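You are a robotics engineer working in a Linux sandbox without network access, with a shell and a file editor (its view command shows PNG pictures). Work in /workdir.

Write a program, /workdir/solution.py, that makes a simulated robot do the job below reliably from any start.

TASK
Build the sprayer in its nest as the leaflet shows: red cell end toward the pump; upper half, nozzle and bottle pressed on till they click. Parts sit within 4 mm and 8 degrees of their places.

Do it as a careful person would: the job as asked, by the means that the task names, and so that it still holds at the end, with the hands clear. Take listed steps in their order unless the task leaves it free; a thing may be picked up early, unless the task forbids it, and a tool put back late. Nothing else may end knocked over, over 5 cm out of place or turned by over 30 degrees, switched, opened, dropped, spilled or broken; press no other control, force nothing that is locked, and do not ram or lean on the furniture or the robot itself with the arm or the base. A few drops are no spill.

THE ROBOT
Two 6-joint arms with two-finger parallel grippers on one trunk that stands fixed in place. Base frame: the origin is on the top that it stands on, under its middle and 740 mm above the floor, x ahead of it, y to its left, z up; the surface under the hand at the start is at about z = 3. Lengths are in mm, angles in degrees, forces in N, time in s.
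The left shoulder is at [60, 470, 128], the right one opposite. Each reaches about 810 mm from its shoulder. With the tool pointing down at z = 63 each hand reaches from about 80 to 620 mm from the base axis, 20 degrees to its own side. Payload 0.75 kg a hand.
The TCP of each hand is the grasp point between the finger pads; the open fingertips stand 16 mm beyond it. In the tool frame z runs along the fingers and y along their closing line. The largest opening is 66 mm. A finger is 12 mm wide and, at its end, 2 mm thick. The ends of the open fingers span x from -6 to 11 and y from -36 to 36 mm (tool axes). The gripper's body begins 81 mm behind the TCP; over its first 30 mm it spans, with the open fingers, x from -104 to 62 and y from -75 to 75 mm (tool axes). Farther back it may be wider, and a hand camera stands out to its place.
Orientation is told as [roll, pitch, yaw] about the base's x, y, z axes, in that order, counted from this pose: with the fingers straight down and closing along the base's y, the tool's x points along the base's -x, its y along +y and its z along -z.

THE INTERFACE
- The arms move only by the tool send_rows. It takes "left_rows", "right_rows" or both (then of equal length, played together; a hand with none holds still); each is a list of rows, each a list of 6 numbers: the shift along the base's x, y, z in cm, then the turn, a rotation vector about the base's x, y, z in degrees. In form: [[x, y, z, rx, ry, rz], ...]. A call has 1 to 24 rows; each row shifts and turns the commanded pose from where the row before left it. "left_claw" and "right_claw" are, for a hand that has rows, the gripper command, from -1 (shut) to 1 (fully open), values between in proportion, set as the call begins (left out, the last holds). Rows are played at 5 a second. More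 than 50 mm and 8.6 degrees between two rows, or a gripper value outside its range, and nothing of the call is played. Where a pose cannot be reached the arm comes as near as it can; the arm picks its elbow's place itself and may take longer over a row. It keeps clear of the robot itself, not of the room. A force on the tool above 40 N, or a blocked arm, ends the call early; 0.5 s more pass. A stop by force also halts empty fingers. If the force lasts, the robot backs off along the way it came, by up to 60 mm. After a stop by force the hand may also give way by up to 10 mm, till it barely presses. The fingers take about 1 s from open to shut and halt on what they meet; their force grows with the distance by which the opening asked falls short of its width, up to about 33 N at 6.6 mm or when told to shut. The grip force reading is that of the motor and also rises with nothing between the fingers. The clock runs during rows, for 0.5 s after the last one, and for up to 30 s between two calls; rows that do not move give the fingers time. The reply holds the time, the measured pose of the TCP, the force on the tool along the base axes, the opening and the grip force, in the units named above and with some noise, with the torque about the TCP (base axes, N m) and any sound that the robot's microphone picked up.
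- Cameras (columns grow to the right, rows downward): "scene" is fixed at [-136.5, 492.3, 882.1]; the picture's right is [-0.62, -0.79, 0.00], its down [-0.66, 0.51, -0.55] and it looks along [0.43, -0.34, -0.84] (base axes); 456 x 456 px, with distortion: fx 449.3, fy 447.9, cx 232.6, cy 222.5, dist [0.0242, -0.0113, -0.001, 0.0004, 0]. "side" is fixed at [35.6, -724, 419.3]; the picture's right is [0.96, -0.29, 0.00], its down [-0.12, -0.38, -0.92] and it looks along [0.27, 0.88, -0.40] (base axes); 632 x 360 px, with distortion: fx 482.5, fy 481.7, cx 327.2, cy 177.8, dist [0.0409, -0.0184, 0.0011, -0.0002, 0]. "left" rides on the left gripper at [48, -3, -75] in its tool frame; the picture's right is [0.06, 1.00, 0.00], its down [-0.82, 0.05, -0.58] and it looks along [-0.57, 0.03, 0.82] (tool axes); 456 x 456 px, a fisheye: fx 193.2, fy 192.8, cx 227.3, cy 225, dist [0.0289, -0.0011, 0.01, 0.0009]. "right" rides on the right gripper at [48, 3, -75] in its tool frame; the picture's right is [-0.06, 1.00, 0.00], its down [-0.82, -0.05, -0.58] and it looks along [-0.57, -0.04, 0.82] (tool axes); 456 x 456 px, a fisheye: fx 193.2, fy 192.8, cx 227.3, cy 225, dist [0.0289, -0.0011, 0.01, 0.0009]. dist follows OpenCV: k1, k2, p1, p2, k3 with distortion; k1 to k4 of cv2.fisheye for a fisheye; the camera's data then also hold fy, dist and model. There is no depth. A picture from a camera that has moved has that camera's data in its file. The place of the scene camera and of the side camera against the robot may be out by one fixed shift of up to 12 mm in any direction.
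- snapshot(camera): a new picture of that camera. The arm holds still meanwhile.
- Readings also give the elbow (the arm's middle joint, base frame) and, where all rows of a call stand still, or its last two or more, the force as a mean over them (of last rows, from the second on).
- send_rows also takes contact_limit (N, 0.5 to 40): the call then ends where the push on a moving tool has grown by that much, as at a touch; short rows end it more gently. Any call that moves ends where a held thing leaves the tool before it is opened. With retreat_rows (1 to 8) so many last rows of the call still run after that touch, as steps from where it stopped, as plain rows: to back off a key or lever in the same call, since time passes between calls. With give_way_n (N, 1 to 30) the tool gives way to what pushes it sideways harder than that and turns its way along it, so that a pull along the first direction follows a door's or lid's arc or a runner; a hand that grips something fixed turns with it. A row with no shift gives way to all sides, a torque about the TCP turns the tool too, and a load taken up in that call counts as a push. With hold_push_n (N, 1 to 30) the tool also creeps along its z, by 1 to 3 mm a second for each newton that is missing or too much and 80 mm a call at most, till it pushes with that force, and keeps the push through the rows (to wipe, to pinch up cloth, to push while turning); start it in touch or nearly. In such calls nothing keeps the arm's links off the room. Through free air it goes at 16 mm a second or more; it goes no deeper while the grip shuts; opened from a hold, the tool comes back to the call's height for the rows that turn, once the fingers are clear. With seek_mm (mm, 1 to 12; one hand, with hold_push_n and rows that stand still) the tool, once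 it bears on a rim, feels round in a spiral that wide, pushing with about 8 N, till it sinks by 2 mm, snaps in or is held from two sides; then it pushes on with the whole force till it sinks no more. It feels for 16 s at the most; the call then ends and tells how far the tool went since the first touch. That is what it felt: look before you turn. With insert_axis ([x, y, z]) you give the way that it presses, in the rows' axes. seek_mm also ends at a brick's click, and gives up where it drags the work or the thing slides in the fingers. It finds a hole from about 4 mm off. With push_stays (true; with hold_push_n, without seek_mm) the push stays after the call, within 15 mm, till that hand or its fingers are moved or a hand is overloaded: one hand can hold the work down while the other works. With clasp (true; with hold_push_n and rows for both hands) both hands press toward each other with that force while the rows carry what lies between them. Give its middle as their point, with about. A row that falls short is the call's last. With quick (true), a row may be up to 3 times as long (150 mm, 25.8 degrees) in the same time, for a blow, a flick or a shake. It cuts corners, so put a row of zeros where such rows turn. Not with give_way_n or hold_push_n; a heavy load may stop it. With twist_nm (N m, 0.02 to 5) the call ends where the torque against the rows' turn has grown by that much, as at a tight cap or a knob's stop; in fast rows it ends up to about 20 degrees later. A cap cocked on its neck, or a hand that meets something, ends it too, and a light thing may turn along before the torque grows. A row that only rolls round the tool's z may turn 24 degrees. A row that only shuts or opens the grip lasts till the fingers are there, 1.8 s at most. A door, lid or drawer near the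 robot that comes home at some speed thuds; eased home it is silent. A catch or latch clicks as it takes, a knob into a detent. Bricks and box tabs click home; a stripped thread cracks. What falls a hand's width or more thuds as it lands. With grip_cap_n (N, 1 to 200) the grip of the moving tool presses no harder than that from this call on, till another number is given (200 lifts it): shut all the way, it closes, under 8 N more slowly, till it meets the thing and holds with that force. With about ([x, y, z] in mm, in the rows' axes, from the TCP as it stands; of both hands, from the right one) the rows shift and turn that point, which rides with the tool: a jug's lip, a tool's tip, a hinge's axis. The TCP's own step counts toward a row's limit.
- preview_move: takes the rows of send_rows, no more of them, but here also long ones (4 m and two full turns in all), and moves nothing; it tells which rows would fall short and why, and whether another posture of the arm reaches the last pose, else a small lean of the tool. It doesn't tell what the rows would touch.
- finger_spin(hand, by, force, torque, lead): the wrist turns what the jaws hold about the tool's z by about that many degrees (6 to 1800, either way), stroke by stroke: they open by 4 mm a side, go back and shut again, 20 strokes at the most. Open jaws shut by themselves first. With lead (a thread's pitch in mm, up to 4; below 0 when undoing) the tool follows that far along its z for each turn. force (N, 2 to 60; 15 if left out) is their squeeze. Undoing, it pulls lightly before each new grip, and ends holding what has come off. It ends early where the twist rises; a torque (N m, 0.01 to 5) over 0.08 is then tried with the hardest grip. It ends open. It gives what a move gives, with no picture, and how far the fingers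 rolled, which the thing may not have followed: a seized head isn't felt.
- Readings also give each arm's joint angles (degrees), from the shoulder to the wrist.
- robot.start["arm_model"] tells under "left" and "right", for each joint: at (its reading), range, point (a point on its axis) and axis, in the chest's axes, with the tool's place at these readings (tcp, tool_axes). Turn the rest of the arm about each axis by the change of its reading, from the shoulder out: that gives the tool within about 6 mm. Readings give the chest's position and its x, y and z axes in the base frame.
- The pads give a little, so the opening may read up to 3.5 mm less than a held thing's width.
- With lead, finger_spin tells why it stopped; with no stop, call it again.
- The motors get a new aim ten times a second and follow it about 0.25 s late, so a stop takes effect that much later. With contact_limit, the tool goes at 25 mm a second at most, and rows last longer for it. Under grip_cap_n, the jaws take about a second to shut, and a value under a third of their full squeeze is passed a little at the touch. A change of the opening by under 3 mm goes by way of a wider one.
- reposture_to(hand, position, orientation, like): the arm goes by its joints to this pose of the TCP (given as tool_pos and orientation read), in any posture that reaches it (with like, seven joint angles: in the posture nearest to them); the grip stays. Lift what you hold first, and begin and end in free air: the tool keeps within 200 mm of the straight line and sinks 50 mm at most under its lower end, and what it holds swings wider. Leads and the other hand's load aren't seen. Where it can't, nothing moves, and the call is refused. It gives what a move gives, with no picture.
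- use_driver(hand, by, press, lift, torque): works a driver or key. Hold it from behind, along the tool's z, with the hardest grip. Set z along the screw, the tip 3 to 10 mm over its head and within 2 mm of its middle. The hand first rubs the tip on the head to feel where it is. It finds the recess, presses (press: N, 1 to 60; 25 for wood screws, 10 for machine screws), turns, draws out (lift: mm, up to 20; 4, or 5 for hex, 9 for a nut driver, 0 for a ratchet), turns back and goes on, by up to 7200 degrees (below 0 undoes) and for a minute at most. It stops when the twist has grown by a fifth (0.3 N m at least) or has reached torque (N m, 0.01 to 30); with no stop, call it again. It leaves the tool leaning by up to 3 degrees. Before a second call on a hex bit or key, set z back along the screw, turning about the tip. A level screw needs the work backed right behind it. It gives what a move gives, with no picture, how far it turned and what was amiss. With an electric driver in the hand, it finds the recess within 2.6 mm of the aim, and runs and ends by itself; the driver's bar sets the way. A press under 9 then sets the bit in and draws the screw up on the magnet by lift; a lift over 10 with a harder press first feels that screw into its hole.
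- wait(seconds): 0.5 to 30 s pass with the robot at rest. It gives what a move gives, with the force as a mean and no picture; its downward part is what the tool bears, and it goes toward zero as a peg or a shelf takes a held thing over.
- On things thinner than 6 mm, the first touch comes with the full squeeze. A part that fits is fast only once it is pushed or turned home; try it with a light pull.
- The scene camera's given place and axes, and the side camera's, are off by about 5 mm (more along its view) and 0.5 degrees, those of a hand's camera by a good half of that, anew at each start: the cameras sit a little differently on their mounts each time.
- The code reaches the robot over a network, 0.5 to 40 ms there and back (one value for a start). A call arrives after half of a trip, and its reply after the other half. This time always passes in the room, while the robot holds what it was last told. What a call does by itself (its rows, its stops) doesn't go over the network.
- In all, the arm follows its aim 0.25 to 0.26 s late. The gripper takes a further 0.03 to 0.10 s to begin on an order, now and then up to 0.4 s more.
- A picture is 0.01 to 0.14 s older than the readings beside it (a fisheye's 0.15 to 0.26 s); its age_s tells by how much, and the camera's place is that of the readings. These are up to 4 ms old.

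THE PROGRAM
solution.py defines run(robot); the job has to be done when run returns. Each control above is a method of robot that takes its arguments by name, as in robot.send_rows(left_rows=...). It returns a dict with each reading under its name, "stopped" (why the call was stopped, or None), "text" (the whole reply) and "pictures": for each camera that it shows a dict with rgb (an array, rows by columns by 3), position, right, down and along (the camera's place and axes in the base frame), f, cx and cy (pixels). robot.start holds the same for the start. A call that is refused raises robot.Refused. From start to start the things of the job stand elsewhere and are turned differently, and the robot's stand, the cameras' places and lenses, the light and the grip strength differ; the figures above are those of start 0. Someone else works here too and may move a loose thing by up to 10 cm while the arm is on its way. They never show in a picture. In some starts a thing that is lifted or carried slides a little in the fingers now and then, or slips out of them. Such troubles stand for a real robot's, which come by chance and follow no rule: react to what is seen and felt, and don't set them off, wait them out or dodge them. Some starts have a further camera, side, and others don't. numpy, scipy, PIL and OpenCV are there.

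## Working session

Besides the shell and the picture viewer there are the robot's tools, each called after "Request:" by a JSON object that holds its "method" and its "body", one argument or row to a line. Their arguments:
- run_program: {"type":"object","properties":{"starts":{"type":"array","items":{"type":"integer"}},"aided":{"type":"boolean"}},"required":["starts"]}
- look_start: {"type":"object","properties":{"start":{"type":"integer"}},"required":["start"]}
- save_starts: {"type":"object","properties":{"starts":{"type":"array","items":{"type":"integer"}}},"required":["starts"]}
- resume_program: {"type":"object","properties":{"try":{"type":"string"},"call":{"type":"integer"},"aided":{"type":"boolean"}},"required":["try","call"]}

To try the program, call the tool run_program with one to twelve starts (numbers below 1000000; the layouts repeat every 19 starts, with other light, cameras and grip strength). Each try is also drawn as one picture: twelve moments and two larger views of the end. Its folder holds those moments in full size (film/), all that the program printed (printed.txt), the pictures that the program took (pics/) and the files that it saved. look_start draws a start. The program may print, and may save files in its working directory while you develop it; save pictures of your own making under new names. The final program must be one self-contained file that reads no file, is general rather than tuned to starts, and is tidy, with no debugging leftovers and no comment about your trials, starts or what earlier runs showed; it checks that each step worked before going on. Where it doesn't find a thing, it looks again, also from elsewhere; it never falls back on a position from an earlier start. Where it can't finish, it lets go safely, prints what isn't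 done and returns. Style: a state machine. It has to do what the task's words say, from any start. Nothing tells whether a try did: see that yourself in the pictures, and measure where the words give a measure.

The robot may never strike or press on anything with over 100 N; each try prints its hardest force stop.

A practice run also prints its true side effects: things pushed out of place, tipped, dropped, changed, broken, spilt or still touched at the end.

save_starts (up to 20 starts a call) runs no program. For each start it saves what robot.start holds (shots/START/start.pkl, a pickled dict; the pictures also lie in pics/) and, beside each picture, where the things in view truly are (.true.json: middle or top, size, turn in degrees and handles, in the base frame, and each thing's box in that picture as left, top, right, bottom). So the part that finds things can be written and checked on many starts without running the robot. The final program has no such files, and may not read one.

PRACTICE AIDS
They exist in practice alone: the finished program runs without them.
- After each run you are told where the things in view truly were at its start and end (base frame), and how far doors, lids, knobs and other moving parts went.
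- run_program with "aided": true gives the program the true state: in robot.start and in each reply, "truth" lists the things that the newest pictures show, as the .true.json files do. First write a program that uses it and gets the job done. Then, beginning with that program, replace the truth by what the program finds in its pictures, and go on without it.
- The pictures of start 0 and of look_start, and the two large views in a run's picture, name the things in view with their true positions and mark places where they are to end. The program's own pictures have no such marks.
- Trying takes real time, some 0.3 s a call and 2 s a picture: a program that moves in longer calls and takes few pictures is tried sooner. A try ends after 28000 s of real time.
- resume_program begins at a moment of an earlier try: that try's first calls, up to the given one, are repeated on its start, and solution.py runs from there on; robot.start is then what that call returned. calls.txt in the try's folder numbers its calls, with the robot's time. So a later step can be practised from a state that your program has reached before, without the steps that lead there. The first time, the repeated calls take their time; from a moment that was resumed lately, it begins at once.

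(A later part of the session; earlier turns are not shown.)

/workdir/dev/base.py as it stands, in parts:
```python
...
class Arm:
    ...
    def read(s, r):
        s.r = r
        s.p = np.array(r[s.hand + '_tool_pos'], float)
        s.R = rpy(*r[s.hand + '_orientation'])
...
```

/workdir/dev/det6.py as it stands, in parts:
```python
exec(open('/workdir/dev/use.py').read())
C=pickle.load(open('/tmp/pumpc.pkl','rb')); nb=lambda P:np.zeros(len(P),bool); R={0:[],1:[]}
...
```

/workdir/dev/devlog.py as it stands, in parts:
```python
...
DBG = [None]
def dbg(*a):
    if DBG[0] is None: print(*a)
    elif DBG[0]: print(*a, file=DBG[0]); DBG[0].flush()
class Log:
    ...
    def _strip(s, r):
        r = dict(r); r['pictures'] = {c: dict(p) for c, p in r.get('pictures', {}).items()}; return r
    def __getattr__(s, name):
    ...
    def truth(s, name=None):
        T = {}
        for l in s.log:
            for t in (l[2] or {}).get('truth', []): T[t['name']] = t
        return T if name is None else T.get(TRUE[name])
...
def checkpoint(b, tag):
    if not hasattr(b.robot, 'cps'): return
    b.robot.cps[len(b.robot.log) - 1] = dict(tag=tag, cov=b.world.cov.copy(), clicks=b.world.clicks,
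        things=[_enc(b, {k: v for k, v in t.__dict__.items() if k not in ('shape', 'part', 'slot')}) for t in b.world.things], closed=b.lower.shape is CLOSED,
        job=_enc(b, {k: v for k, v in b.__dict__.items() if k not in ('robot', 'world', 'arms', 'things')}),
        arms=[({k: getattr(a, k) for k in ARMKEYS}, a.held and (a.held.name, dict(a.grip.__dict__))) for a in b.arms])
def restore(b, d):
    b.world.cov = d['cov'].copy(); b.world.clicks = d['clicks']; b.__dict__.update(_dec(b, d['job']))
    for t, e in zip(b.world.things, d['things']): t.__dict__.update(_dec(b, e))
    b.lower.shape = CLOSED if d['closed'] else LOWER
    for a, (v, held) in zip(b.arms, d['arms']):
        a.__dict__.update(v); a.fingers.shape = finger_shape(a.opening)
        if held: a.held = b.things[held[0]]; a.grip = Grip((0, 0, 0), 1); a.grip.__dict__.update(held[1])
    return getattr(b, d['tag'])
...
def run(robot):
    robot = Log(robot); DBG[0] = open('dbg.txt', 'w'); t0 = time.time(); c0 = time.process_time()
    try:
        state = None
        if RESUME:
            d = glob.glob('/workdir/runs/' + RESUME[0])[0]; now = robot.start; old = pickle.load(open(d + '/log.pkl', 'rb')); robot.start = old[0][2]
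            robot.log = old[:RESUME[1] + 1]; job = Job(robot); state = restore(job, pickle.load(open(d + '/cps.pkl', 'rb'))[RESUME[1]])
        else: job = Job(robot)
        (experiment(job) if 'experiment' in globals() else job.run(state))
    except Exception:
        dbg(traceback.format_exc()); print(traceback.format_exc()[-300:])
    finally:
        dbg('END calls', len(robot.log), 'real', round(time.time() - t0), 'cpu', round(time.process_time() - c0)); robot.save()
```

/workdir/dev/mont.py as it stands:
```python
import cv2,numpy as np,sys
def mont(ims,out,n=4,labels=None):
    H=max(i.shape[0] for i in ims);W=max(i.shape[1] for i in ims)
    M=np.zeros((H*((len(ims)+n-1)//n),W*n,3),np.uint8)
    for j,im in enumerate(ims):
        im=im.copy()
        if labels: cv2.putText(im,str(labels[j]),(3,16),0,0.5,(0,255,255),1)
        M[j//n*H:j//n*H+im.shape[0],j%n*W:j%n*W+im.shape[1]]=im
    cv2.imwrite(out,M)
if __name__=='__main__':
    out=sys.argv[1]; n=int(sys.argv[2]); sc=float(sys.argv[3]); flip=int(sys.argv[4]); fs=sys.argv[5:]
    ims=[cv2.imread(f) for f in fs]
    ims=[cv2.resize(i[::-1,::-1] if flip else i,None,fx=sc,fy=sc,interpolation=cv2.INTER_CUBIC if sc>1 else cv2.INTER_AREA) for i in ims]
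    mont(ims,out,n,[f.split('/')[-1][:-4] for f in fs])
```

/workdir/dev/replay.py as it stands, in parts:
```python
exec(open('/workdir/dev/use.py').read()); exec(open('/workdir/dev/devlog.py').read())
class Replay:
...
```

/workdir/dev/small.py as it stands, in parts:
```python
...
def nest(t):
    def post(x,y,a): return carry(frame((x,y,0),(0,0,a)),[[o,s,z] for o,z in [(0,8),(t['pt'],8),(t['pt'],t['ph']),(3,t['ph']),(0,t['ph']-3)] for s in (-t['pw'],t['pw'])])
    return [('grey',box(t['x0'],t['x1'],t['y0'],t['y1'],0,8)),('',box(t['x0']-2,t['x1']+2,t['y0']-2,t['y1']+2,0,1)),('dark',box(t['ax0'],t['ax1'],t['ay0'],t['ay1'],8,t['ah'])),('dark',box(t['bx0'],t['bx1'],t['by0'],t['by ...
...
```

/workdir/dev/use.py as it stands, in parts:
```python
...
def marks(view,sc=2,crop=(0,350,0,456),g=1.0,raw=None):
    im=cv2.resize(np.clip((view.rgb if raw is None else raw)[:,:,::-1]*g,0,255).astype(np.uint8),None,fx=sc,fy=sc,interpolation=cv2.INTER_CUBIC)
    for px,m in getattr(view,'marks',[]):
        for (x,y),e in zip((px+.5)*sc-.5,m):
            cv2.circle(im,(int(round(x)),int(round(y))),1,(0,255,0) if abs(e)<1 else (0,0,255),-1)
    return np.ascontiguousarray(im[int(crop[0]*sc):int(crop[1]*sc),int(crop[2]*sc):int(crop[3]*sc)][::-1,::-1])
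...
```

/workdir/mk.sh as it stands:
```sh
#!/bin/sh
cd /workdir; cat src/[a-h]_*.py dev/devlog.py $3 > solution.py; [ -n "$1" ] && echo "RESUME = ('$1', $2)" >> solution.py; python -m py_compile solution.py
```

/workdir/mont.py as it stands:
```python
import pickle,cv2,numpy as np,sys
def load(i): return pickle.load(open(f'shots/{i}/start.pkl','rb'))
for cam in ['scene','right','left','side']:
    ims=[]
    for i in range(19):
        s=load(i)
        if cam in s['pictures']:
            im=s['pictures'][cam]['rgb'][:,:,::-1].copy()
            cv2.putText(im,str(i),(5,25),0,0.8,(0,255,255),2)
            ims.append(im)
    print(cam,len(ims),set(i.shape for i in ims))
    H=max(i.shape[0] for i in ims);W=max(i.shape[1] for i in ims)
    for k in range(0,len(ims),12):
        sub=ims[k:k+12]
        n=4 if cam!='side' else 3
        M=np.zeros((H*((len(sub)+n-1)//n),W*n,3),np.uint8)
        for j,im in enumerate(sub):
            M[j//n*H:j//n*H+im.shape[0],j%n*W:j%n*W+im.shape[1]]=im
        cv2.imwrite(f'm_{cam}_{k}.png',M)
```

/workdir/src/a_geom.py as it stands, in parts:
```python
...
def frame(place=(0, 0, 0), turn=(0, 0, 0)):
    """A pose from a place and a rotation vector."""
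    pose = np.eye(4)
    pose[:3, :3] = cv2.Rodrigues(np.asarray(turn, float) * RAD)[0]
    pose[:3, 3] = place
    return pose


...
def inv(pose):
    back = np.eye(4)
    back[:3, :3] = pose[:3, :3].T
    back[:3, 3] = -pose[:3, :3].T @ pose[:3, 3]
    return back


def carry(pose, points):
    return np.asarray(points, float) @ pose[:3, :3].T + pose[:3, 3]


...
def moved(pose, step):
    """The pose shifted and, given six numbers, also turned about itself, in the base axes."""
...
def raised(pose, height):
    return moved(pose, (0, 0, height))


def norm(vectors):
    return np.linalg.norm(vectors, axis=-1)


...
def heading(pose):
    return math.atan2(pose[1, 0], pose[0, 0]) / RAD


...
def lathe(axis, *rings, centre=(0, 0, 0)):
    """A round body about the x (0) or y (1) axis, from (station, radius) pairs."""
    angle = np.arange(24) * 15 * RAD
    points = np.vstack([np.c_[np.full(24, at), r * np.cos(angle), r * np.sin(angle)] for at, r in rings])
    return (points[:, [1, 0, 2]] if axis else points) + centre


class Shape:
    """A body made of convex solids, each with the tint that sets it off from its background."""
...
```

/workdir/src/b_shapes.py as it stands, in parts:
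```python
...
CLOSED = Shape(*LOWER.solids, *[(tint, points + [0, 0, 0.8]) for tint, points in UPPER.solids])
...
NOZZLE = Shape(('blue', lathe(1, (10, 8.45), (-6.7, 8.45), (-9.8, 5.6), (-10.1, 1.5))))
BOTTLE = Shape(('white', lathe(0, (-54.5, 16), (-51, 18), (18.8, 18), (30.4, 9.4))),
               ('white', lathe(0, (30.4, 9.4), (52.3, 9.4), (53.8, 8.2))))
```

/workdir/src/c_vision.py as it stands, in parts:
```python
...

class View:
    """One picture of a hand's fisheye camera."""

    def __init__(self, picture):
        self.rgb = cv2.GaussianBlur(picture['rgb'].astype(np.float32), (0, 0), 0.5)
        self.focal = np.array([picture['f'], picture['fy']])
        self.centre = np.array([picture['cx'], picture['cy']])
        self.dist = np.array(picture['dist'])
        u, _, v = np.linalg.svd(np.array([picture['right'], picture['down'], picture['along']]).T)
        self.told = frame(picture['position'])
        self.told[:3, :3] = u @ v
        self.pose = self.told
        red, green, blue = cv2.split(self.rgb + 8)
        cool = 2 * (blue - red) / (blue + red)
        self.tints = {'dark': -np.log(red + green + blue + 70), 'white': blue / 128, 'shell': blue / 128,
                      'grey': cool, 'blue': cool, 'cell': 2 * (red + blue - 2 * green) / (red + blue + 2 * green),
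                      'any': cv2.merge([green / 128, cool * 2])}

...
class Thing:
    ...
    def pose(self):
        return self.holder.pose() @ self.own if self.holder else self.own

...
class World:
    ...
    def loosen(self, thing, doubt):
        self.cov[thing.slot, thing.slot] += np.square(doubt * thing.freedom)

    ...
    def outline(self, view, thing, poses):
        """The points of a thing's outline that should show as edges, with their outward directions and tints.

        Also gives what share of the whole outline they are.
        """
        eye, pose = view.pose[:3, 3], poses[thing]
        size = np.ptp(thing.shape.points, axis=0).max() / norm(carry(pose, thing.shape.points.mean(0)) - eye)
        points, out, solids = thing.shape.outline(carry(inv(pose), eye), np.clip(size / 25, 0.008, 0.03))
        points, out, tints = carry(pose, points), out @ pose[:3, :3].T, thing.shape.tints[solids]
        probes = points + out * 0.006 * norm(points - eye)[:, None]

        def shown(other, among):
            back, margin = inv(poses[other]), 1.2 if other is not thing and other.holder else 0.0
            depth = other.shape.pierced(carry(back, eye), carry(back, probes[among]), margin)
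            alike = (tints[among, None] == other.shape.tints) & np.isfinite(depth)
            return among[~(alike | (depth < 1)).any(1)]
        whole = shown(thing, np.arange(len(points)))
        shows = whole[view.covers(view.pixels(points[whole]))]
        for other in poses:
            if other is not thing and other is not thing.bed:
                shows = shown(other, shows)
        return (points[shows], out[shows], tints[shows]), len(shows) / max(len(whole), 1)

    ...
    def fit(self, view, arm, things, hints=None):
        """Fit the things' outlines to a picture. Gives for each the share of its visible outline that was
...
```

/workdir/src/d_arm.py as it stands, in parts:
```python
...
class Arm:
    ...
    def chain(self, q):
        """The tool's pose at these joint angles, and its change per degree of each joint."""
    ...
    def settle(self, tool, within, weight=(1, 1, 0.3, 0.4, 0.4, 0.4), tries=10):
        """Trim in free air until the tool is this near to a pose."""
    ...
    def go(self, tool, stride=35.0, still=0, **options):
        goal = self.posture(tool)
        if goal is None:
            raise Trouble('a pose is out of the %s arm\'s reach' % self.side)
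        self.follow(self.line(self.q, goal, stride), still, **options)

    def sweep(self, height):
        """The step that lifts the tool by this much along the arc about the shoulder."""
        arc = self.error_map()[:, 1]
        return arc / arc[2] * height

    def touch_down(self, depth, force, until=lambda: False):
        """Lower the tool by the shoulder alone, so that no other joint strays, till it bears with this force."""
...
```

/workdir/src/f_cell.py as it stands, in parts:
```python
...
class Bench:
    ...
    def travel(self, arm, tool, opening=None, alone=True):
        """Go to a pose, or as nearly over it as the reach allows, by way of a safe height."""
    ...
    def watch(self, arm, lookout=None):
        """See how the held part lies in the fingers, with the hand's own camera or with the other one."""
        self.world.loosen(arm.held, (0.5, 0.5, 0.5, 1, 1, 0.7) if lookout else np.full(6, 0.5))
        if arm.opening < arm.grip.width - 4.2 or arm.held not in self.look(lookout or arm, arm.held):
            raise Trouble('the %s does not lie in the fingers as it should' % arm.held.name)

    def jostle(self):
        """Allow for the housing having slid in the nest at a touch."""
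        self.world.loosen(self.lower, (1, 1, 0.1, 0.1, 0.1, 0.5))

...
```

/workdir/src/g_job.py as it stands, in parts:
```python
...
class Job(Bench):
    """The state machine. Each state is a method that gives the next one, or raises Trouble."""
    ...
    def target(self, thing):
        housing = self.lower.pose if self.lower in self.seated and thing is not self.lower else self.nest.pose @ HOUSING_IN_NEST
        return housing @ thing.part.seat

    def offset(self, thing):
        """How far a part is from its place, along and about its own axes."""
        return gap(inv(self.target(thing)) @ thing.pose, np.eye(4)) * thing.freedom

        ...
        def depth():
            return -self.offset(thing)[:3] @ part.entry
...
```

View /workdir/v.png

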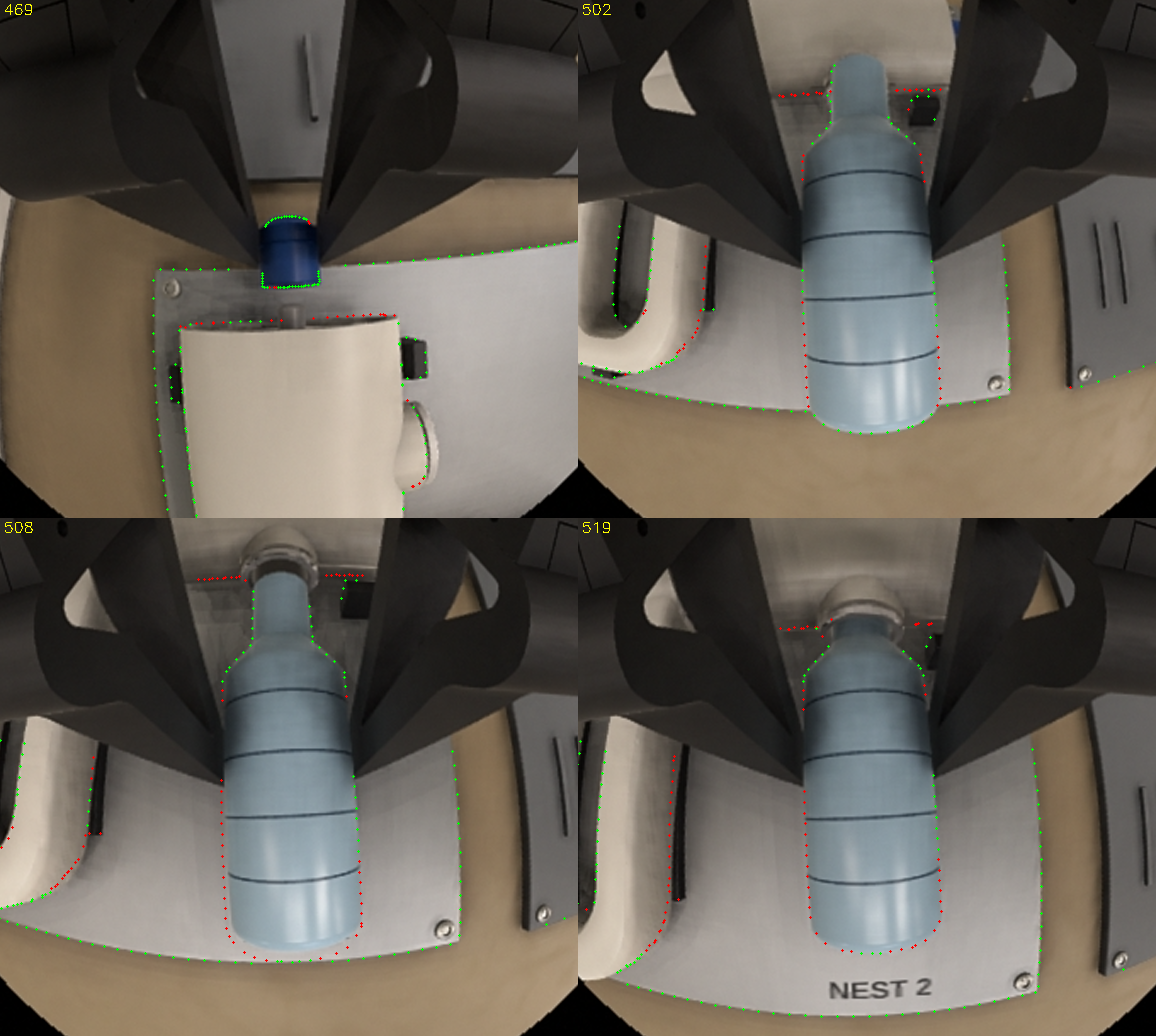

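```bash
cd /workdir; cat > dev/dataset.py <<'E'
"""replay a run with the same source; dump the world before each study"""
exec(open('/workdir/dev/use.py').read()); exec(open('/workdir/dev/devlog.py').read())
class Tape:
    Refused=KeyError
    def __init__(s,L): s.L=L; s.start=L[0][2]; s.i=0
    def __getattr__(s,name):
        def f(**kw):
            s.i+=1; assert s.L[s.i][0]==name,(s.i,name); return s.L[s.i][2]
        return f
DBG[0]=False
run_=sys.argv[1]; L=pickle.load(open(glob.glob(f'/workdir/runs/{run_}*')[0]+'/log.pkl','rb'))
R=Log(Tape(L)); b=Job(R); out=[]; old=b.study
def study(arm,view,*things):
    i=len(R.log)-1; keep=R.cps.get(i); checkpoint(b,'choose'); cp=R.cps.pop(i)
    out.append(dict(run=run_,i=i,cp=cp,side=arm.side,pic=R.log[i][2]['pictures'][arm.side],things=[t.name for t in things],truth=R.truth()))
    return old(arm,view,*things)
b.study=study
try: b.run()
except Exception as e: print('stopped',repr(e))
print(run_,len(out),R._r.i,len(L)); pickle.dump((L[0][2],out),open(f'/workdir/dev/ds_{run_}.pkl','wb'))
E
for s in 20 22 23; do python dev/dataset.py 033_start$s | tail -2; done & for s in 24 25 27; do python dev/dataset.py 033_start$s | tail -2; done; wait; df -h /workdir | tail -1; du -sh runs
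```

```text
The sprayer is built.
033_start20 119 547 548
Not done: muzzle plate, switch panel, upper half, nozzle, bottle
033_start24 118 699 700
Not done: switch panel, upper half, nozzle, bottle
033_start22 131 690 691
Not done: bottle
033_start25 117 547 548
The sprayer is built.
033_start23 82 382 383
Not done: switch panel, upper half, nozzle, bottle
033_start27 74 391 392
/dev/vda        252G  3.8G   78G   5% /
1.8G	runs
```

```bash
cd /workdir; cat > dev/ev.py <<'E'
exec(open('/workdir/dev/use.py').read()); exec(open('/workdir/dev/devlog.py').read())
DBG[0]=False
class R0:
    log=[0]; Refused=KeyError
    def note(s,v): pass
def items(runs,sel=lambda d:True):
    for run in runs:
        start,D=pickle.load(open(f'/workdir/dev/ds_{run}.pkl','rb')); r=R0(); r.start=start; b=Job(r)
        for d in D:
            d['held']=next((h[0] for _,h in d['cp']['arms'] if h),None)
            if not sel(d): continue
            restore(b,d['cp']); arm=next(a for a in b.arms if a.side==d['side']); v=View(d['pic']); v.raw=d['pic']['rgb']; v.pose=arm.pose()@arm.mount
            yield b,arm,v,d
RUNS=[f'033_start{s}' for s in (20,22,23,24,25,27)]
E
python - <<'E'
exec(open('/workdir/dev/ev.py').read())
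rows=[]
for run in RUNS[:4]+RUNS[5:]:
    for b,arm,v,d in list(items([run],lambda d:d['held']=='muzzle plate'))[3:4]:
        r,g,bl=cv2.split(v.rgb+8); cool=2*(bl-r)/(bl+r); c=lambda im:im[20:260,90:390][::-1,::-1]
        rows.append(np.vstack([c(v.raw[:,:,::-1]),c(cv2.cvtColor(np.clip(128-cool*400,0,255).astype(np.uint8),8))]))
cv2.imwrite('/workdir/v.png',np.hstack(rows))
E
```

```text
Traceback (most recent call last):
  File "<stdin>", line 4, in <module>
  File "<string>", line 8, in items
AttributeError: Can't get attribute 'study' on <module '__main__' from '<stdin>'>
```

View /workdir/v.png

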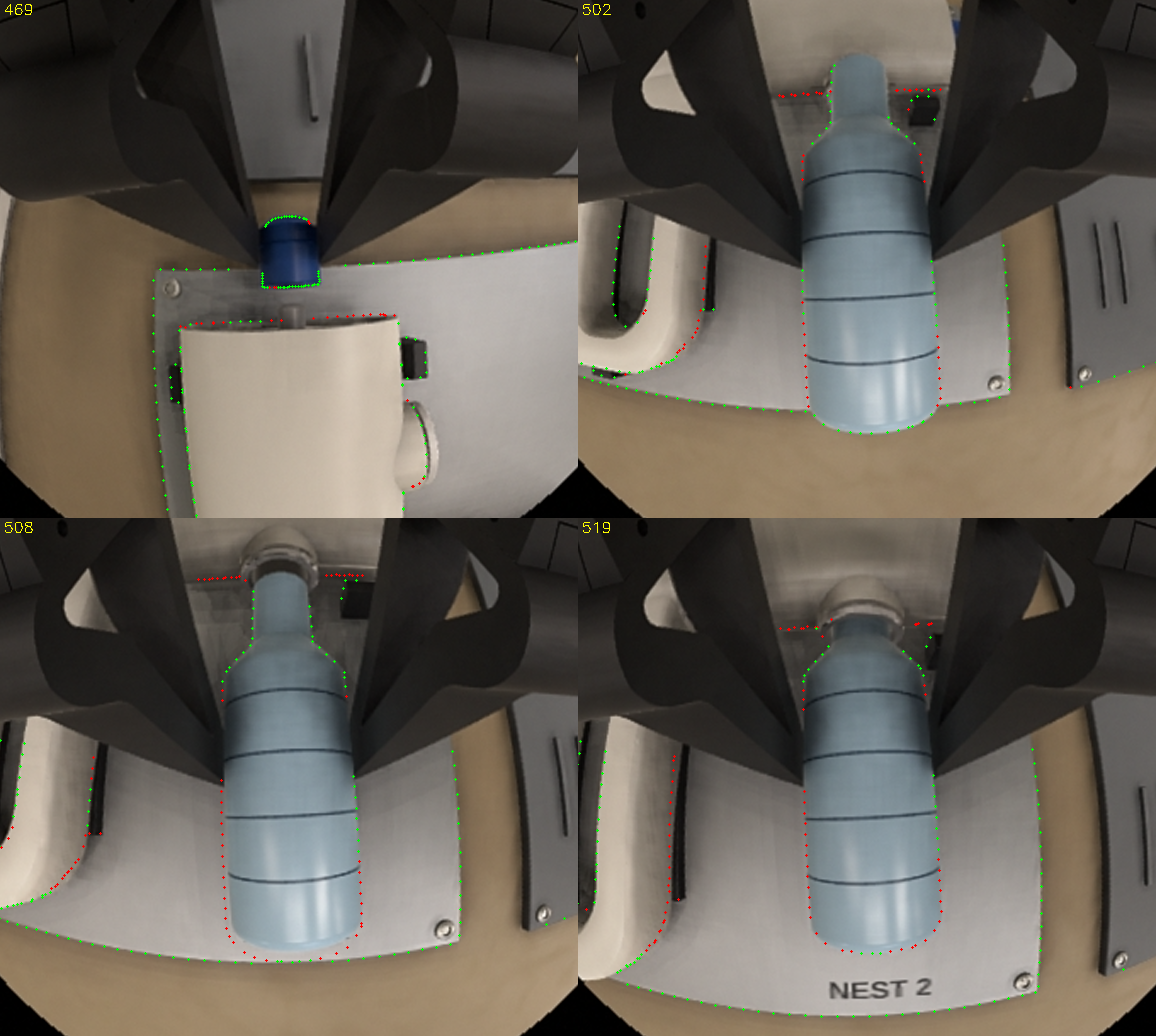

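```bash
cd /workdir; sed -i 's/^DBG\[0\]=False/DBG[0]=False\ndef study(): pass/; s/restore(b,d\[.cp.\]); arm/restore(b,d["cp"]); b.__dict__.pop("study",None); arm/' dev/ev.py
python - <<'E'
exec(open('/workdir/dev/ev.py').read())
rows=[]
for run in RUNS[:4]+RUNS[5:]:
    for b,arm,v,d in list(items([run],lambda d:d['held']=='muzzle plate'))[3:4]:
        r,g,bl=cv2.split(v.rgb+8); cool=2*(bl-r)/(bl+r); c=lambda im:im[20:260,90:390][::-1,::-1]
        rows.append(np.vstack([c(v.raw[:,:,::-1]),c(cv2.cvtColor(np.clip(128-cool*400,0,255).astype(np.uint8),8))]))
cv2.imwrite('/workdir/v.png',np.hstack(rows)); print('ok')
E
```

```text
ok
```

View /workdir/v.png

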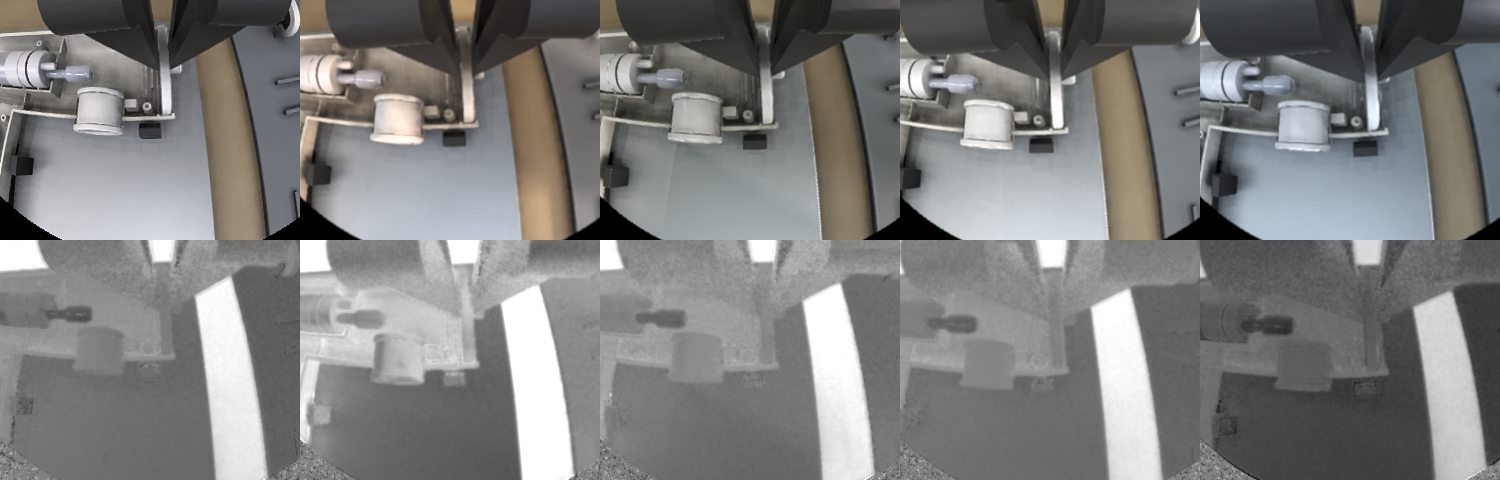

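```bash
cd /workdir; python - <<'E'
def sub(f,a,b,n=1):
    s=open(f).read(); assert s.count(a)>=1,(f,a); open(f,'w').write(s.replace(a,b) if n==0 else s.replace(a,b,n))
C='src/c_vision.py'
sub(C,"'grey': cool, 'blue': cool,","'grey': cool, 'blue': cool, 'cream': KM[1] * red / 128 - KM[0] * cool,\n                     ")
sub(C,"class View:","KM = [2, 0.3]\nclass View:")
sub(C,"""        probes = points + out * 0.006 * norm(points - eye)[:, None]
""","""        probes, cues = points + out * 0.006 * norm(points - eye)[:, None], tints.astype(object)
""")
sub(C,"""            return among[~(alike""","""            on_grey = np.isfinite(depth.min(1)) & (other.shape.tints[depth.argmin(1)] == 'grey')
            cues[among[on_grey & (tints[among] == 'shell')]] = 'cream'
            return among[~(alike""")
sub(C,"return (points[shows], out[shows], tints[shows])","return (points[shows], out[shows], cues[shows])")
B='src/b_shapes.py'
sub(B,"BOTTLE = Shape(('white',","BOTTLE = Shape(('blue',"); sub(B,"('white', lathe(0, (30.4, 9.4)","('blue', lathe(0, (30.4, 9.4)")
E
cat > dev/ev1.py <<'E'
exec(open('/workdir/dev/ev.py').read())
import collections
for km in eval(sys.argv[1]):
    KM[:]=km; S=collections.defaultdict(list); E=collections.defaultdict(list)
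    for b,arm,v,d in items(RUNS[:5],lambda d:d['i']%2==0 and not (d['run'].endswith('25') and d['i']>519)):
        if not (b.lower in b.seated or d['held']=='lower half'): continue
        key=(d['held'] or '-')+('/c' if b.lower.shape is CLOSED else '')
        b.world.loosen(b.lower,(1.5,1.5,1,.5,.5,.7))
        th=[t for t in dict.fromkeys([b.nest,b.lower]+[b.things[n] for n in d['things']]) if t.known]
        sc=b.world.fit(v,arm,th)
        if sc[b.lower][1]>0.15:
            S[key].append(sc[b.lower][0]); t=d['truth'].get('lower housing half')
            if t and b.lower in b.seated:
                c=carry(inv(b.nest.own)@b.lower.pose,(-58.5,0,0)); n=np.array({20:(285,-20),22:(185,-20),23:(235,-20),24:(335,30),25:(285,-20)}[int(d['run'][-2:])])
                E[key].append(np.r_[c[:2]+n-np.array(t['centre'][:2]),heading(b.lower.pose)-t['yaw']-90])
        if 'bottle' in d['things']: S['BOTTLE'].append(sc[b.things['bottle']][0])
    print(km)
    for k in S: print('  %-16s n=%3d score %.2f min %.2f'%(k,len(S[k]),np.mean(S[k]),np.min(S[k])), *( (np.mean(E[k],0).round(1),np.std(E[k],0).round(1)) if E[k] else ()))
E
python dev/ev1.py "[(0,1),(2,0.3)]" > /tmp/a & python dev/ev1.py "[(2,0),(1.5,0.6)]" >/tmp/b; wait; cat /tmp/a /tmp/b
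```

```text
(0, 1)
  lower half       n= 21 score 0.69 min 0.46
  cell             n=  6 score 0.73 min 0.55 [0.4 0.2 0.2] [0.2 0.2 0.4]
  -                n= 28 score 0.69 min 0.39 [ 1.1 -0.2  0.1] [0.7 0.8 0.5]
  pump             n=  8 score 0.76 min 0.56 [ 0.9 -0.   0.2] [0.5 0.3 0.5]
  collar           n=  9 score 0.79 min 0.67 [ 1.6 -0.1  0. ] [0.3 0.6 0.7]
  muzzle plate     n= 42 score 0.76 min 0.62 [ 0.4 -0.3  0. ] [0.6 0.5 0.5]
  switch panel     n= 49 score 0.75 min 0.49 [ 0.9 -0.1  0.6] [0.5 0.5 0.5]
  upper half       n= 16 score 0.72 min 0.24 [ 1.4 -0.9  0.1] [0.4 1.6 0.5]
  -/c              n=  4 score 0.71 min 0.62 [ 0.5 -0.2  0.1] [0.4 0.3 0.3]
  nozzle/c         n=  2 score 0.91 min 0.90 [1.2 0.6 0. ] [0.3 0.8 0.2]
  BOTTLE           n=  9 score 0.43 min 0.04
  bottle/c         n=  4 score 0.57 min 0.47 [ 0.1 -0.7  0.3] [0.6 0.4 0.2]
(2, 0.3)
  lower half       n= 21 score 0.69 min 0.58
  cell             n=  6 score 0.72 min 0.52 [0.4 0.3 0.3] [0.2 0.1 0.4]
  -                n= 28 score 0.65 min 0.24 [ 0.9 -0.3  0.1] [0.7 0.9 0.5]
  pump             n=  8 score 0.74 min 0.53 [ 0.8 -0.1  0.2] [0.5 0.5 0.5]
  collar           n=  9 score 0.76 min 0.66 [ 1.4 -0.2  0.1] [0.3 0.6 0.7]
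  muzzle plate     n= 42 score 0.73 min 0.63 [ 0.3 -0.5 -0. ] [0.6 0.5 0.5]
  switch panel     n= 49 score 0.81 min 0.46 [0.7 0.2 0.6] [0.7 0.5 0.5]
  upper half       n= 15 score 0.75 min 0.30 [ 1.2 -0.7  0.2] [0.7 1.1 0.3]
  -/c              n=  4 score 0.66 min 0.50 [ 0.6 -0.5  0. ] [0.4 0.4 0.3]
  nozzle/c         n=  2 score 0.90 min 0.86 [ 1.4  0.5 -0. ] [0.2 0.7 0.2]
  BOTTLE           n=  9 score 0.43 min 0.04
  bottle/c         n=  4 score 0.56 min 0.46 [ 0.  -0.6  0.3] [0.5 0.4 0.1]
(2, 0)
  lower half       n= 21 score 0.57 min 0.36
  cell             n=  6 score 0.59 min 0.49 [ 1.2 -0.   0.4] [1.  1.  0.5]
  -                n= 28 score 0.51 min 0.24 [ 1.2 -0.7  0. ] [1.2 1.2 0.6]
  pump             n=  8 score 0.57 min 0.36 [ 1.  -0.  -0.1] [1.  1.1 0.6]
  collar           n=  9 score 0.56 min 0.48 [ 1.4 -0.2 -0.1] [0.5 0.8 0.7]
  muzzle plate     n= 42 score 0.63 min 0.33 [-0.  -0.6  0. ] [0.9 0.4 0.5]
  switch panel     n= 49 score 0.69 min 0.32 [0.5 0.4 0.4] [1.2 0.5 0.4]
  upper half       n= 15 score 0.47 min 0.24 [ 1.2 -0.6  0.1] [1.1 1.2 0.3]
  -/c              n=  4 score 0.44 min 0.32 [ 0.7 -1.   0.2] [0.9 0.7 0.5]
  nozzle/c         n=  2 score 0.72 min 0.68 [ 2.   0.3 -0.3] [0.1 0.4 0.3]
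  BOTTLE           n=  9 score 0.43 min 0.04
  bottle/c         n=  4 score 0.38 min 0.27 [-0.1 -0.8  0.3] [0.1 0.3 0.1]
(1.5, 0.6)
  lower half       n= 21 score 0.70 min 0.58
  cell             n=  6 score 0.74 min 0.53 [0.4 0.2 0.2] [0.2 0.1 0.4]
  -                n= 28 score 0.69 min 0.27 [ 1.  -0.2  0.1] [0.6 0.9 0.5]
  pump             n=  8 score 0.77 min 0.57 [ 0.9 -0.1  0.2] [0.5 0.4 0.5]
  collar           n=  9 score 0.79 min 0.68 [ 1.5 -0.1  0. ] [0.3 0.6 0.7]
  muzzle plate     n= 42 score 0.74 min 0.61 [ 0.4 -0.4  0. ] [0.6 0.6 0.5]
  switch panel     n= 49 score 0.79 min 0.49 [0.8 0.1 0.6] [0.6 0.5 0.5]
  upper half       n= 16 score 0.72 min 0.29 [ 1.3 -0.9  0.1] [0.5 1.7 0.5]
  -/c              n=  4 score 0.70 min 0.55 [ 0.6 -0.3  0.1] [0.4 0.3 0.3]
  nozzle/c         n=  2 score 0.92 min 0.88 [1.3 0.6 0. ] [0.2 0.8 0.2]
  BOTTLE           n=  9 score 0.43 min 0.04
  bottle/c         n=  4 score 0.57 min 0.43 [ 0.  -0.7  0.3] [0.7 0.5 0.2]
```

```bash
cd /workdir; python - <<'E'
exec(open('/workdir/dev/ev.py').read())
KM[:]=(2,0)
ims=[]
for b,arm,v,d in items(['033_start25'],lambda d:d['i'] in (495,508,469)):
    b.world.loosen(b.lower,(1.5,1.5,1,.5,.5,.7))
    th=[t for t in dict.fromkeys([b.nest,b.lower]+[b.things[n] for n in d['things']]) if t.known]
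    sc=b.world.fit(v,arm,th); print(d['i'],{t.name:np.round(s,2) for t,s in sc.items()})
    ims.append(marks(v,1.7,(30,345,90,370),raw=np.repeat(128-v.tints['blue'][...,None]*300,3,2)))
    if d['i']==508:
        print(v.raw[150,176:200].astype(int).T)
cv2.imwrite('/workdir/v.png',np.hstack(ims)); print('ok')
E
```

```text
469 {'nest': array([1.  , 0.27]), 'lower half': array([0.48, 0.34]), 'nozzle': array([0.91, 0.6 ])}
495 {'nest': array([0.86, 0.37]), 'lower half': array([0., 0.]), 'bottle': array([0.48, 1.  ])}
508 {'nest': array([0.98, 0.2 ]), 'lower half': array([0.27, 0.27]), 'bottle': array([0.84, 0.83])}
[[144 145 144 144 143 143 143 142 141 142 142 140 136 134 132 133 134 135 136 140 142 141 142 144]
 [139 139 138 139 138 139 139 138 137 137 137 136 137 142 145 147 149 151 153 157 158 158 160 162]
 [135 136 136 136 135 136 135 133 133 133 133 134 137 144 150 154 157 160 161 166 167 167 168 170]]
ok
```

View /workdir/v.png

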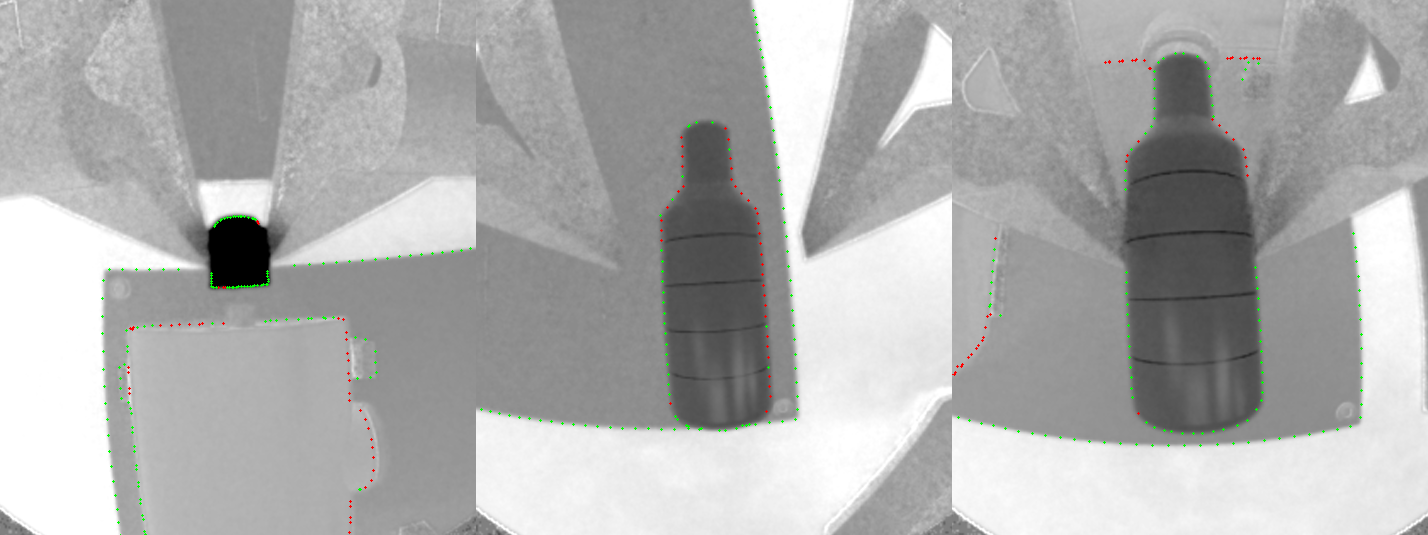

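```bash
cd /workdir; sed -i "s/BOTTLE = Shape(('blue',/BOTTLE = Shape(('pale',/; s/('blue', lathe(0, (30.4, 9.4)/('pale', lathe(0, (30.4, 9.4)/" src/b_shapes.py
sed -i "s/'grey': cool, 'blue': cool, /'grey': cool, 'blue': cool, 'pale': KM[2] * cool + KM[3] * blue \/ 128, /" src/c_vision.py
python dev/ev1.py "[(3,0.8,2.5,0.5)]" > /tmp/a & python dev/ev1.py "[(1.5,1,3,1)]" >/tmp/b; wait; cat /tmp/a /tmp/b
```

```text
(3, 0.8, 2.5, 0.5)
  lower half       n= 21 score 0.70 min 0.59
  cell             n=  6 score 0.76 min 0.52 [0.4 0.2 0.2] [0.2 0.1 0.4]
  -                n= 28 score 0.71 min 0.34 [ 1.  -0.3  0.1] [0.6 0.9 0.5]
  pump             n=  8 score 0.78 min 0.54 [ 0.9 -0.1  0.2] [0.5 0.4 0.5]
  collar           n=  9 score 0.80 min 0.69 [ 1.5 -0.2  0. ] [0.3 0.6 0.7]
  muzzle plate     n= 42 score 0.77 min 0.64 [ 0.3 -0.4  0. ] [0.6 0.5 0.5]
  switch panel     n= 49 score 0.81 min 0.49 [0.7 0.1 0.6] [0.6 0.5 0.5]
  upper half       n= 16 score 0.73 min 0.28 [ 1.3 -1.   0.1] [0.6 1.7 0.5]
  -/c              n=  4 score 0.70 min 0.57 [ 0.6 -0.4  0.1] [0.4 0.3 0.3]
  nozzle/c         n=  2 score 0.93 min 0.93 [1.3 0.5 0. ] [0.2 0.7 0.2]
  BOTTLE           n=  9 score 0.92 min 0.81
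  bottle/c         n=  4 score 0.59 min 0.47 [ 0.  -0.7  0.4] [0.7 0.4 0.2]
(1.5, 1, 3, 1)
  lower half       n= 21 score 0.70 min 0.54
  cell             n=  6 score 0.74 min 0.50 [0.4 0.2 0.2] [0.2 0.1 0.4]
  -                n= 28 score 0.70 min 0.43 [ 1.  -0.2  0.1] [0.7 0.9 0.5]
  pump             n=  8 score 0.78 min 0.64 [ 0.9 -0.   0.2] [0.5 0.4 0.5]
  collar           n=  9 score 0.80 min 0.66 [ 1.5 -0.1  0. ] [0.3 0.6 0.7]
  muzzle plate     n= 42 score 0.76 min 0.63 [ 0.4 -0.4  0. ] [0.6 0.5 0.5]
  switch panel     n= 49 score 0.79 min 0.51 [ 0.8 -0.   0.6] [0.6 0.5 0.5]
  upper half       n= 15 score 0.75 min 0.26 [ 1.3 -0.6  0.2] [0.5 1.2 0.3]
  -/c              n=  4 score 0.72 min 0.63 [ 0.6 -0.3  0.1] [0.4 0.3 0.3]
  nozzle/c         n=  2 score 0.92 min 0.90 [1.2 0.6 0.1] [0.2 0.8 0.2]
  BOTTLE           n=  9 score 0.94 min 0.85
  bottle/c         n=  4 score 0.60 min 0.49 [ 0.  -0.8  0.3] [0.8 0.4 0.3]
```

```bash
cd /workdir; sed -i "s/'pale': KM\[2\] \* cool + KM\[3\] \* blue \/ 128, 'cream': KM\[1\] \* red \/ 128 - KM\[0\] \* cool,/'pale': blue \/ 128 + 3 * cool, 'cream': red \/ 128 - 2 * cool,/; /^KM = /d" src/c_vision.py; grep -n "KM" src/*.py
cat > x1.py <<'E'
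def experiment(b):
    arm, thing = b.arm, b.thing; part = thing.part; R = b.robot; s = -np.sign(part.seat[1, 3]); out = []
    def tool(h, dy=0, dx=0): return raised(b.target(thing) @ frame((dx, dy * s, 0)), h) @ inv(thing.own)
    b.travel(arm, tool(30)); b.watch(arm)
    for dy in (0, 3, 4.5, 6, 8, 10, 13, 17, 0, -2, -3.5, -13, -13, 0, 1, -1, 0):
        arm.go(tool(12), 10, still=2) if dy > -10 and (not out or out[-1][0] > -10) else (arm.go(raised(arm.pose(), 24), 10), arm.go(tool(24, dy), 10, still=2))
        b.watch(arm)
        arm.go(moved(tool(0, dy), arm.sweep(9)), 5, still=1)
        arm.settle(moved(tool(0, dy), arm.sweep(8)), 0.6, (1, 1, .25, .2, .2, .2))
        arm.touch_down(18, 5); q = arm.q.copy(); f = arm.force[2]; b.jostle(); b.watch(arm); T = R.truth(thing.name); Lw = R.truth('lower half')
        out.append((dy, q, f, b.offset(thing)[:3].round(1), T['centre'], T['foot_top_z'], Lw['centre'][1]))
        arm.go(raised(arm.pose(), 8), 4, learn=0)
    for dy, q, *r in out: dbg('OUT', dy, (moved(arm.chain(q + arm.error[:6])[0], arm.error[6:]) @ thing.own)[2, 3].round(2), *r)
E
grep "STATE lay switch" runs/033_start22/dbg.txt | head -1; ./mk.sh 033_start24 220 x1.py
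```

```text
STATE lay switch panel call 250
```

Request:
{"method": "resume_program", "body": {
  "try": "033_start24",
  "call": 220,
  "aided": true
}}

```text
start 24: the program ran to its end; ended at 406 s after 85 calls; force stops 0; side effects: sg plate is still touched; picture: runs/035_start24/film.png
truly, at the start (base frame, mm): lower housing half middle [367.0, 294.0, 8.0], turned -101.0 degrees; sprayer pump middle [370.0, -22.0, 20.0], turned 140.0 degrees; purple battery cell middle [227.0, -378.0, 7.0], turned 74.0 degrees; flanged bottle collar middle [280.0, -211.0, 20.0], turned -90.0 degrees; black-keyed switch panel middle [445.0, -175.0, 23.0], turned 0.0 degrees; muzzle plate middle [445.0, -251.0, 23.0], turned 0.0 degrees; upper housing half middle [644.0, 303.0, 10.0], turned 29.0 degrees; spray nozzle middle [384.0, -277.0, 15.0], turned 0.0 degrees; sprayer bottle middle [289.0, -272.0, 24.0], turned -90.0 degrees; sprayer leaflet middle [634.0, -70.0, 133.0], turned -90.0 degrees
truly, at the end (base frame, mm): lower housing half middle [334.0, 33.0, 18.0], turned -89.0 degrees; sprayer pump middle [393.0, 32.0, 28.0], turned -89.0 degrees; purple battery cell middle [292.0, 113.0, 23.0], turned -89.0 degrees; flanged bottle collar middle [367.0, -25.0, 28.0], turned -89.0 degrees; black-keyed switch panel middle [445.0, -175.0, 23.0], turned 0.0 degrees; muzzle plate middle [396.0, -59.0, 33.0], turned 1.0 degrees; upper housing half middle [644.0, 303.0, 10.0], turned 29.0 degrees; spray nozzle middle [384.0, -277.0, 15.0], turned 0.0 degrees; sprayer bottle middle [289.0, -272.0, 24.0], turned -90.0 degrees; sprayer leaflet middle [634.0, -70.0, 133.0], turned -90.0 degrees
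half')
                                                                           ~~~~~~~^^^^^
  File "solution.py", line 1143, in watch
    raise Trouble('the %s does not lie in the fingers as it should' % arm.held.name)
<run_path>.Trouble: the muzzle plate does not lie in the fingers as it should
```

```bash
cd /workdir; grep "OUT\|Err\|Trouble" runs/035*/dbg.txt | sed 's/  */ /g' | cut -c1-150; N=$(grep "STATE lay switch" runs/033_start22/dbg.txt | head -1 | awk '{print $NF}'); ./mk.sh 033_start22 $N x1.py
```

```text
 raise Trouble('the %s does not lie in the fingers as it should' % arm.held.name)
<run_path>.Trouble: the muzzle plate does not lie in the fingers as it should
```

```bash
cd /workdir; grep "touch\|look" runs/035*/dbg.txt | sed 's/  */ /g' | cut -c1-100 | tail -18; sed -i 's/b.jostle(); b.watch(arm); T =/b.jostle(); b.look(arm, thing); T =/; s/for dy in (0, 3, 4.5, 6, 8, 10, 13, 17, 0,/for dy in (0, 2.5, 4, 5.5, 7, 0,/' x1.py; ./mk.sh 033_start22 250 x1.py
```

```text
 touch 7.2 F -1.4 8.1 lag 1.5
 look 237 r nest 0.89/0.13 lower half 0.70/0.24 muzzle plate 1.00/0.57
 look 240 r nest 0.87/0.14 lower half 0.73/0.26 muzzle plate 0.97/0.61
 touch 4.7 F 3.5 11.26 lag 1.4
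 look 248 r nest 0.98/0.15 lower half 0.88/0.27 muzzle plate 0.97/0.59
 look 251 r nest 0.89/0.13 lower half 0.69/0.25 muzzle plate 0.95/0.62
 touch 5.1 F 0.2 6.71 lag 1.1
 look 258 r nest 0.98/0.15 lower half 0.83/0.27 muzzle plate 0.94/0.58
 look 261 r nest 0.92/0.14 lower half 0.69/0.25 muzzle plate 0.95/0.62
 touch 4.7 F 0.4 9.58 lag 1.5
 look 270 r nest 0.98/0.15 lower half 0.63/0.26 muzzle plate 0.97/0.58
 look 273 r nest 0.95/0.14 lower half 0.57/0.27 muzzle plate 0.92/0.62
 touch 4.1 F 7.1 12.53 lag 1.4
 look 289 r nest 0.98/0.16 lower half 0.60/0.27 muzzle plate 0.76/0.62
 look 292 r nest 0.84/0.14 lower half 0.20/0.25 muzzle plate 0.95/0.62
 touch 0.9 F 8.2 15.63 lag 1.9
 look 305 r nest 0.96/0.17 lower half 0.55/0.31 muzzle plate 0.16/0.92
 arm.touch_down(18, 5); q = arm.q.copy(); f = arm.force[2]; b.jostle(); b.watch(arm); T = R.truth(th
```

Request:
{"method": "resume_program", "body": {
  "try": "033_start22",
  "call": 250,
  "aided": true
}}

```text
start 22: the program ran to its end; ended at 439 s after 121 calls; force stops 0; side effects: sg panel is still touched; picture: runs/036_start22/film.png
truly, at the start (base frame, mm): lower housing half middle [207.0, 248.0, 8.0], turned -96.0 degrees; sprayer pump middle [154.0, -172.0, 18.0], turned 110.0 degrees; purple battery cell middle [276.0, -406.0, 7.0], turned -86.0 degrees; flanged bottle collar middle [130.0, -261.0, 20.0], turned -90.0 degrees; black-keyed switch panel middle [295.0, -224.0, 23.0], turned 0.0 degrees; muzzle plate middle [295.0, -301.0, 23.0], turned 0.0 degrees; upper housing half middle [448.0, 301.0, 10.0], turned 175.0 degrees; spray nozzle middle [234.0, -327.0, 15.0], turned 0.0 degrees; sprayer bottle middle [139.0, -322.0, 24.0], turned -90.0 degrees; sprayer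 leaflet middle [468.0, -129.0, 133.0], turned -93.0 degrees
truly, at the end (base frame, mm): lower housing half middle [183.0, -21.0, 18.0], turned -90.0 degrees; sprayer pump middle [242.0, -21.0, 28.0], turned -91.0 degrees; purple battery cell middle [145.0, 60.0, 23.0], turned -91.0 degrees; flanged bottle collar middle [215.0, -79.0, 28.0], turned -90.0 degrees; black-keyed switch panel middle [243.0, 76.0, 31.0], turned 0.0 degrees; muzzle plate middle [242.0, -121.0, 28.0], turned 0.0 degrees; upper housing half middle [448.0, 301.0, 10.0], turned 175.0 degrees; spray nozzle middle [234.0, -327.0, 15.0], turned 0.0 degrees; sprayer bottle middle [139.0, -322.0, 24.0], turned -90.0 degrees; sprayer leaflet middle [468.0, -129.0, 133.0], turned -93.0 degrees
, still=2))
                                                                                      ~~~~~~^^^^^^^^^^^^^^^^^^^^^^^^^^^^
  File "solution.py", line 673, in go
    raise Trouble('a pose is out of the %s arm\'s reach' % self.side)
<run_path>.Trouble: a pose is out of the right arm's reach
```

```bash
cd /workdir; grep "OUT\|Err\|Trouble" runs/036*/dbg.txt | sed 's/  */ /g' | cut -c1-150; ./mk.sh 033_start24 220 x1.py
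```

```text
 raise Trouble('a pose is out of the %s arm\'s reach' % self.side)
<run_path>.Trouble: a pose is out of the right arm's reach
```

Request:
{"method": "resume_program", "body": {
  "try": "033_start24",
  "call": 220,
  "aided": true
}}

```text
start 24: the program ran to its end; ended at 491 s after 173 calls; force stops 0; side effects: sg plate is still touched; picture: runs/037_start24/film.png
truly, at the start (base frame, mm): lower housing half middle [367.0, 294.0, 8.0], turned -101.0 degrees; sprayer pump middle [370.0, -22.0, 20.0], turned 140.0 degrees; purple battery cell middle [227.0, -378.0, 7.0], turned 74.0 degrees; flanged bottle collar middle [280.0, -211.0, 20.0], turned -90.0 degrees; black-keyed switch panel middle [445.0, -175.0, 23.0], turned 0.0 degrees; muzzle plate middle [445.0, -251.0, 23.0], turned 0.0 degrees; upper housing half middle [644.0, 303.0, 10.0], turned 29.0 degrees; spray nozzle middle [384.0, -277.0, 15.0], turned 0.0 degrees; sprayer bottle middle [289.0, -272.0, 24.0], turned -90.0 degrees; sprayer leaflet middle [634.0, -70.0, 133.0], turned -90.0 degrees
truly, at the end (base frame, mm): lower housing half middle [333.0, 30.0, 18.0], turned -89.0 degrees; sprayer pump middle [393.0, 29.0, 28.0], turned -89.0 degrees; purple battery cell middle [293.0, 110.0, 23.0], turned -89.0 degrees; flanged bottle collar middle [366.0, -28.0, 28.0], turned -89.0 degrees; black-keyed switch panel middle [445.0, -175.0, 23.0], turned 0.0 degrees; muzzle plate middle [394.0, -68.0, 35.0], turned 1.0 degrees; upper housing half middle [644.0, 303.0, 10.0], turned 29.0 degrees; spray nozzle middle [384.0, -277.0, 15.0], turned 0.0 degrees; sprayer bottle middle [289.0, -272.0, 24.0], turned -90.0 degrees; sprayer leaflet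 middle [634.0, -70.0, 133.0], turned -90.0 degrees
```

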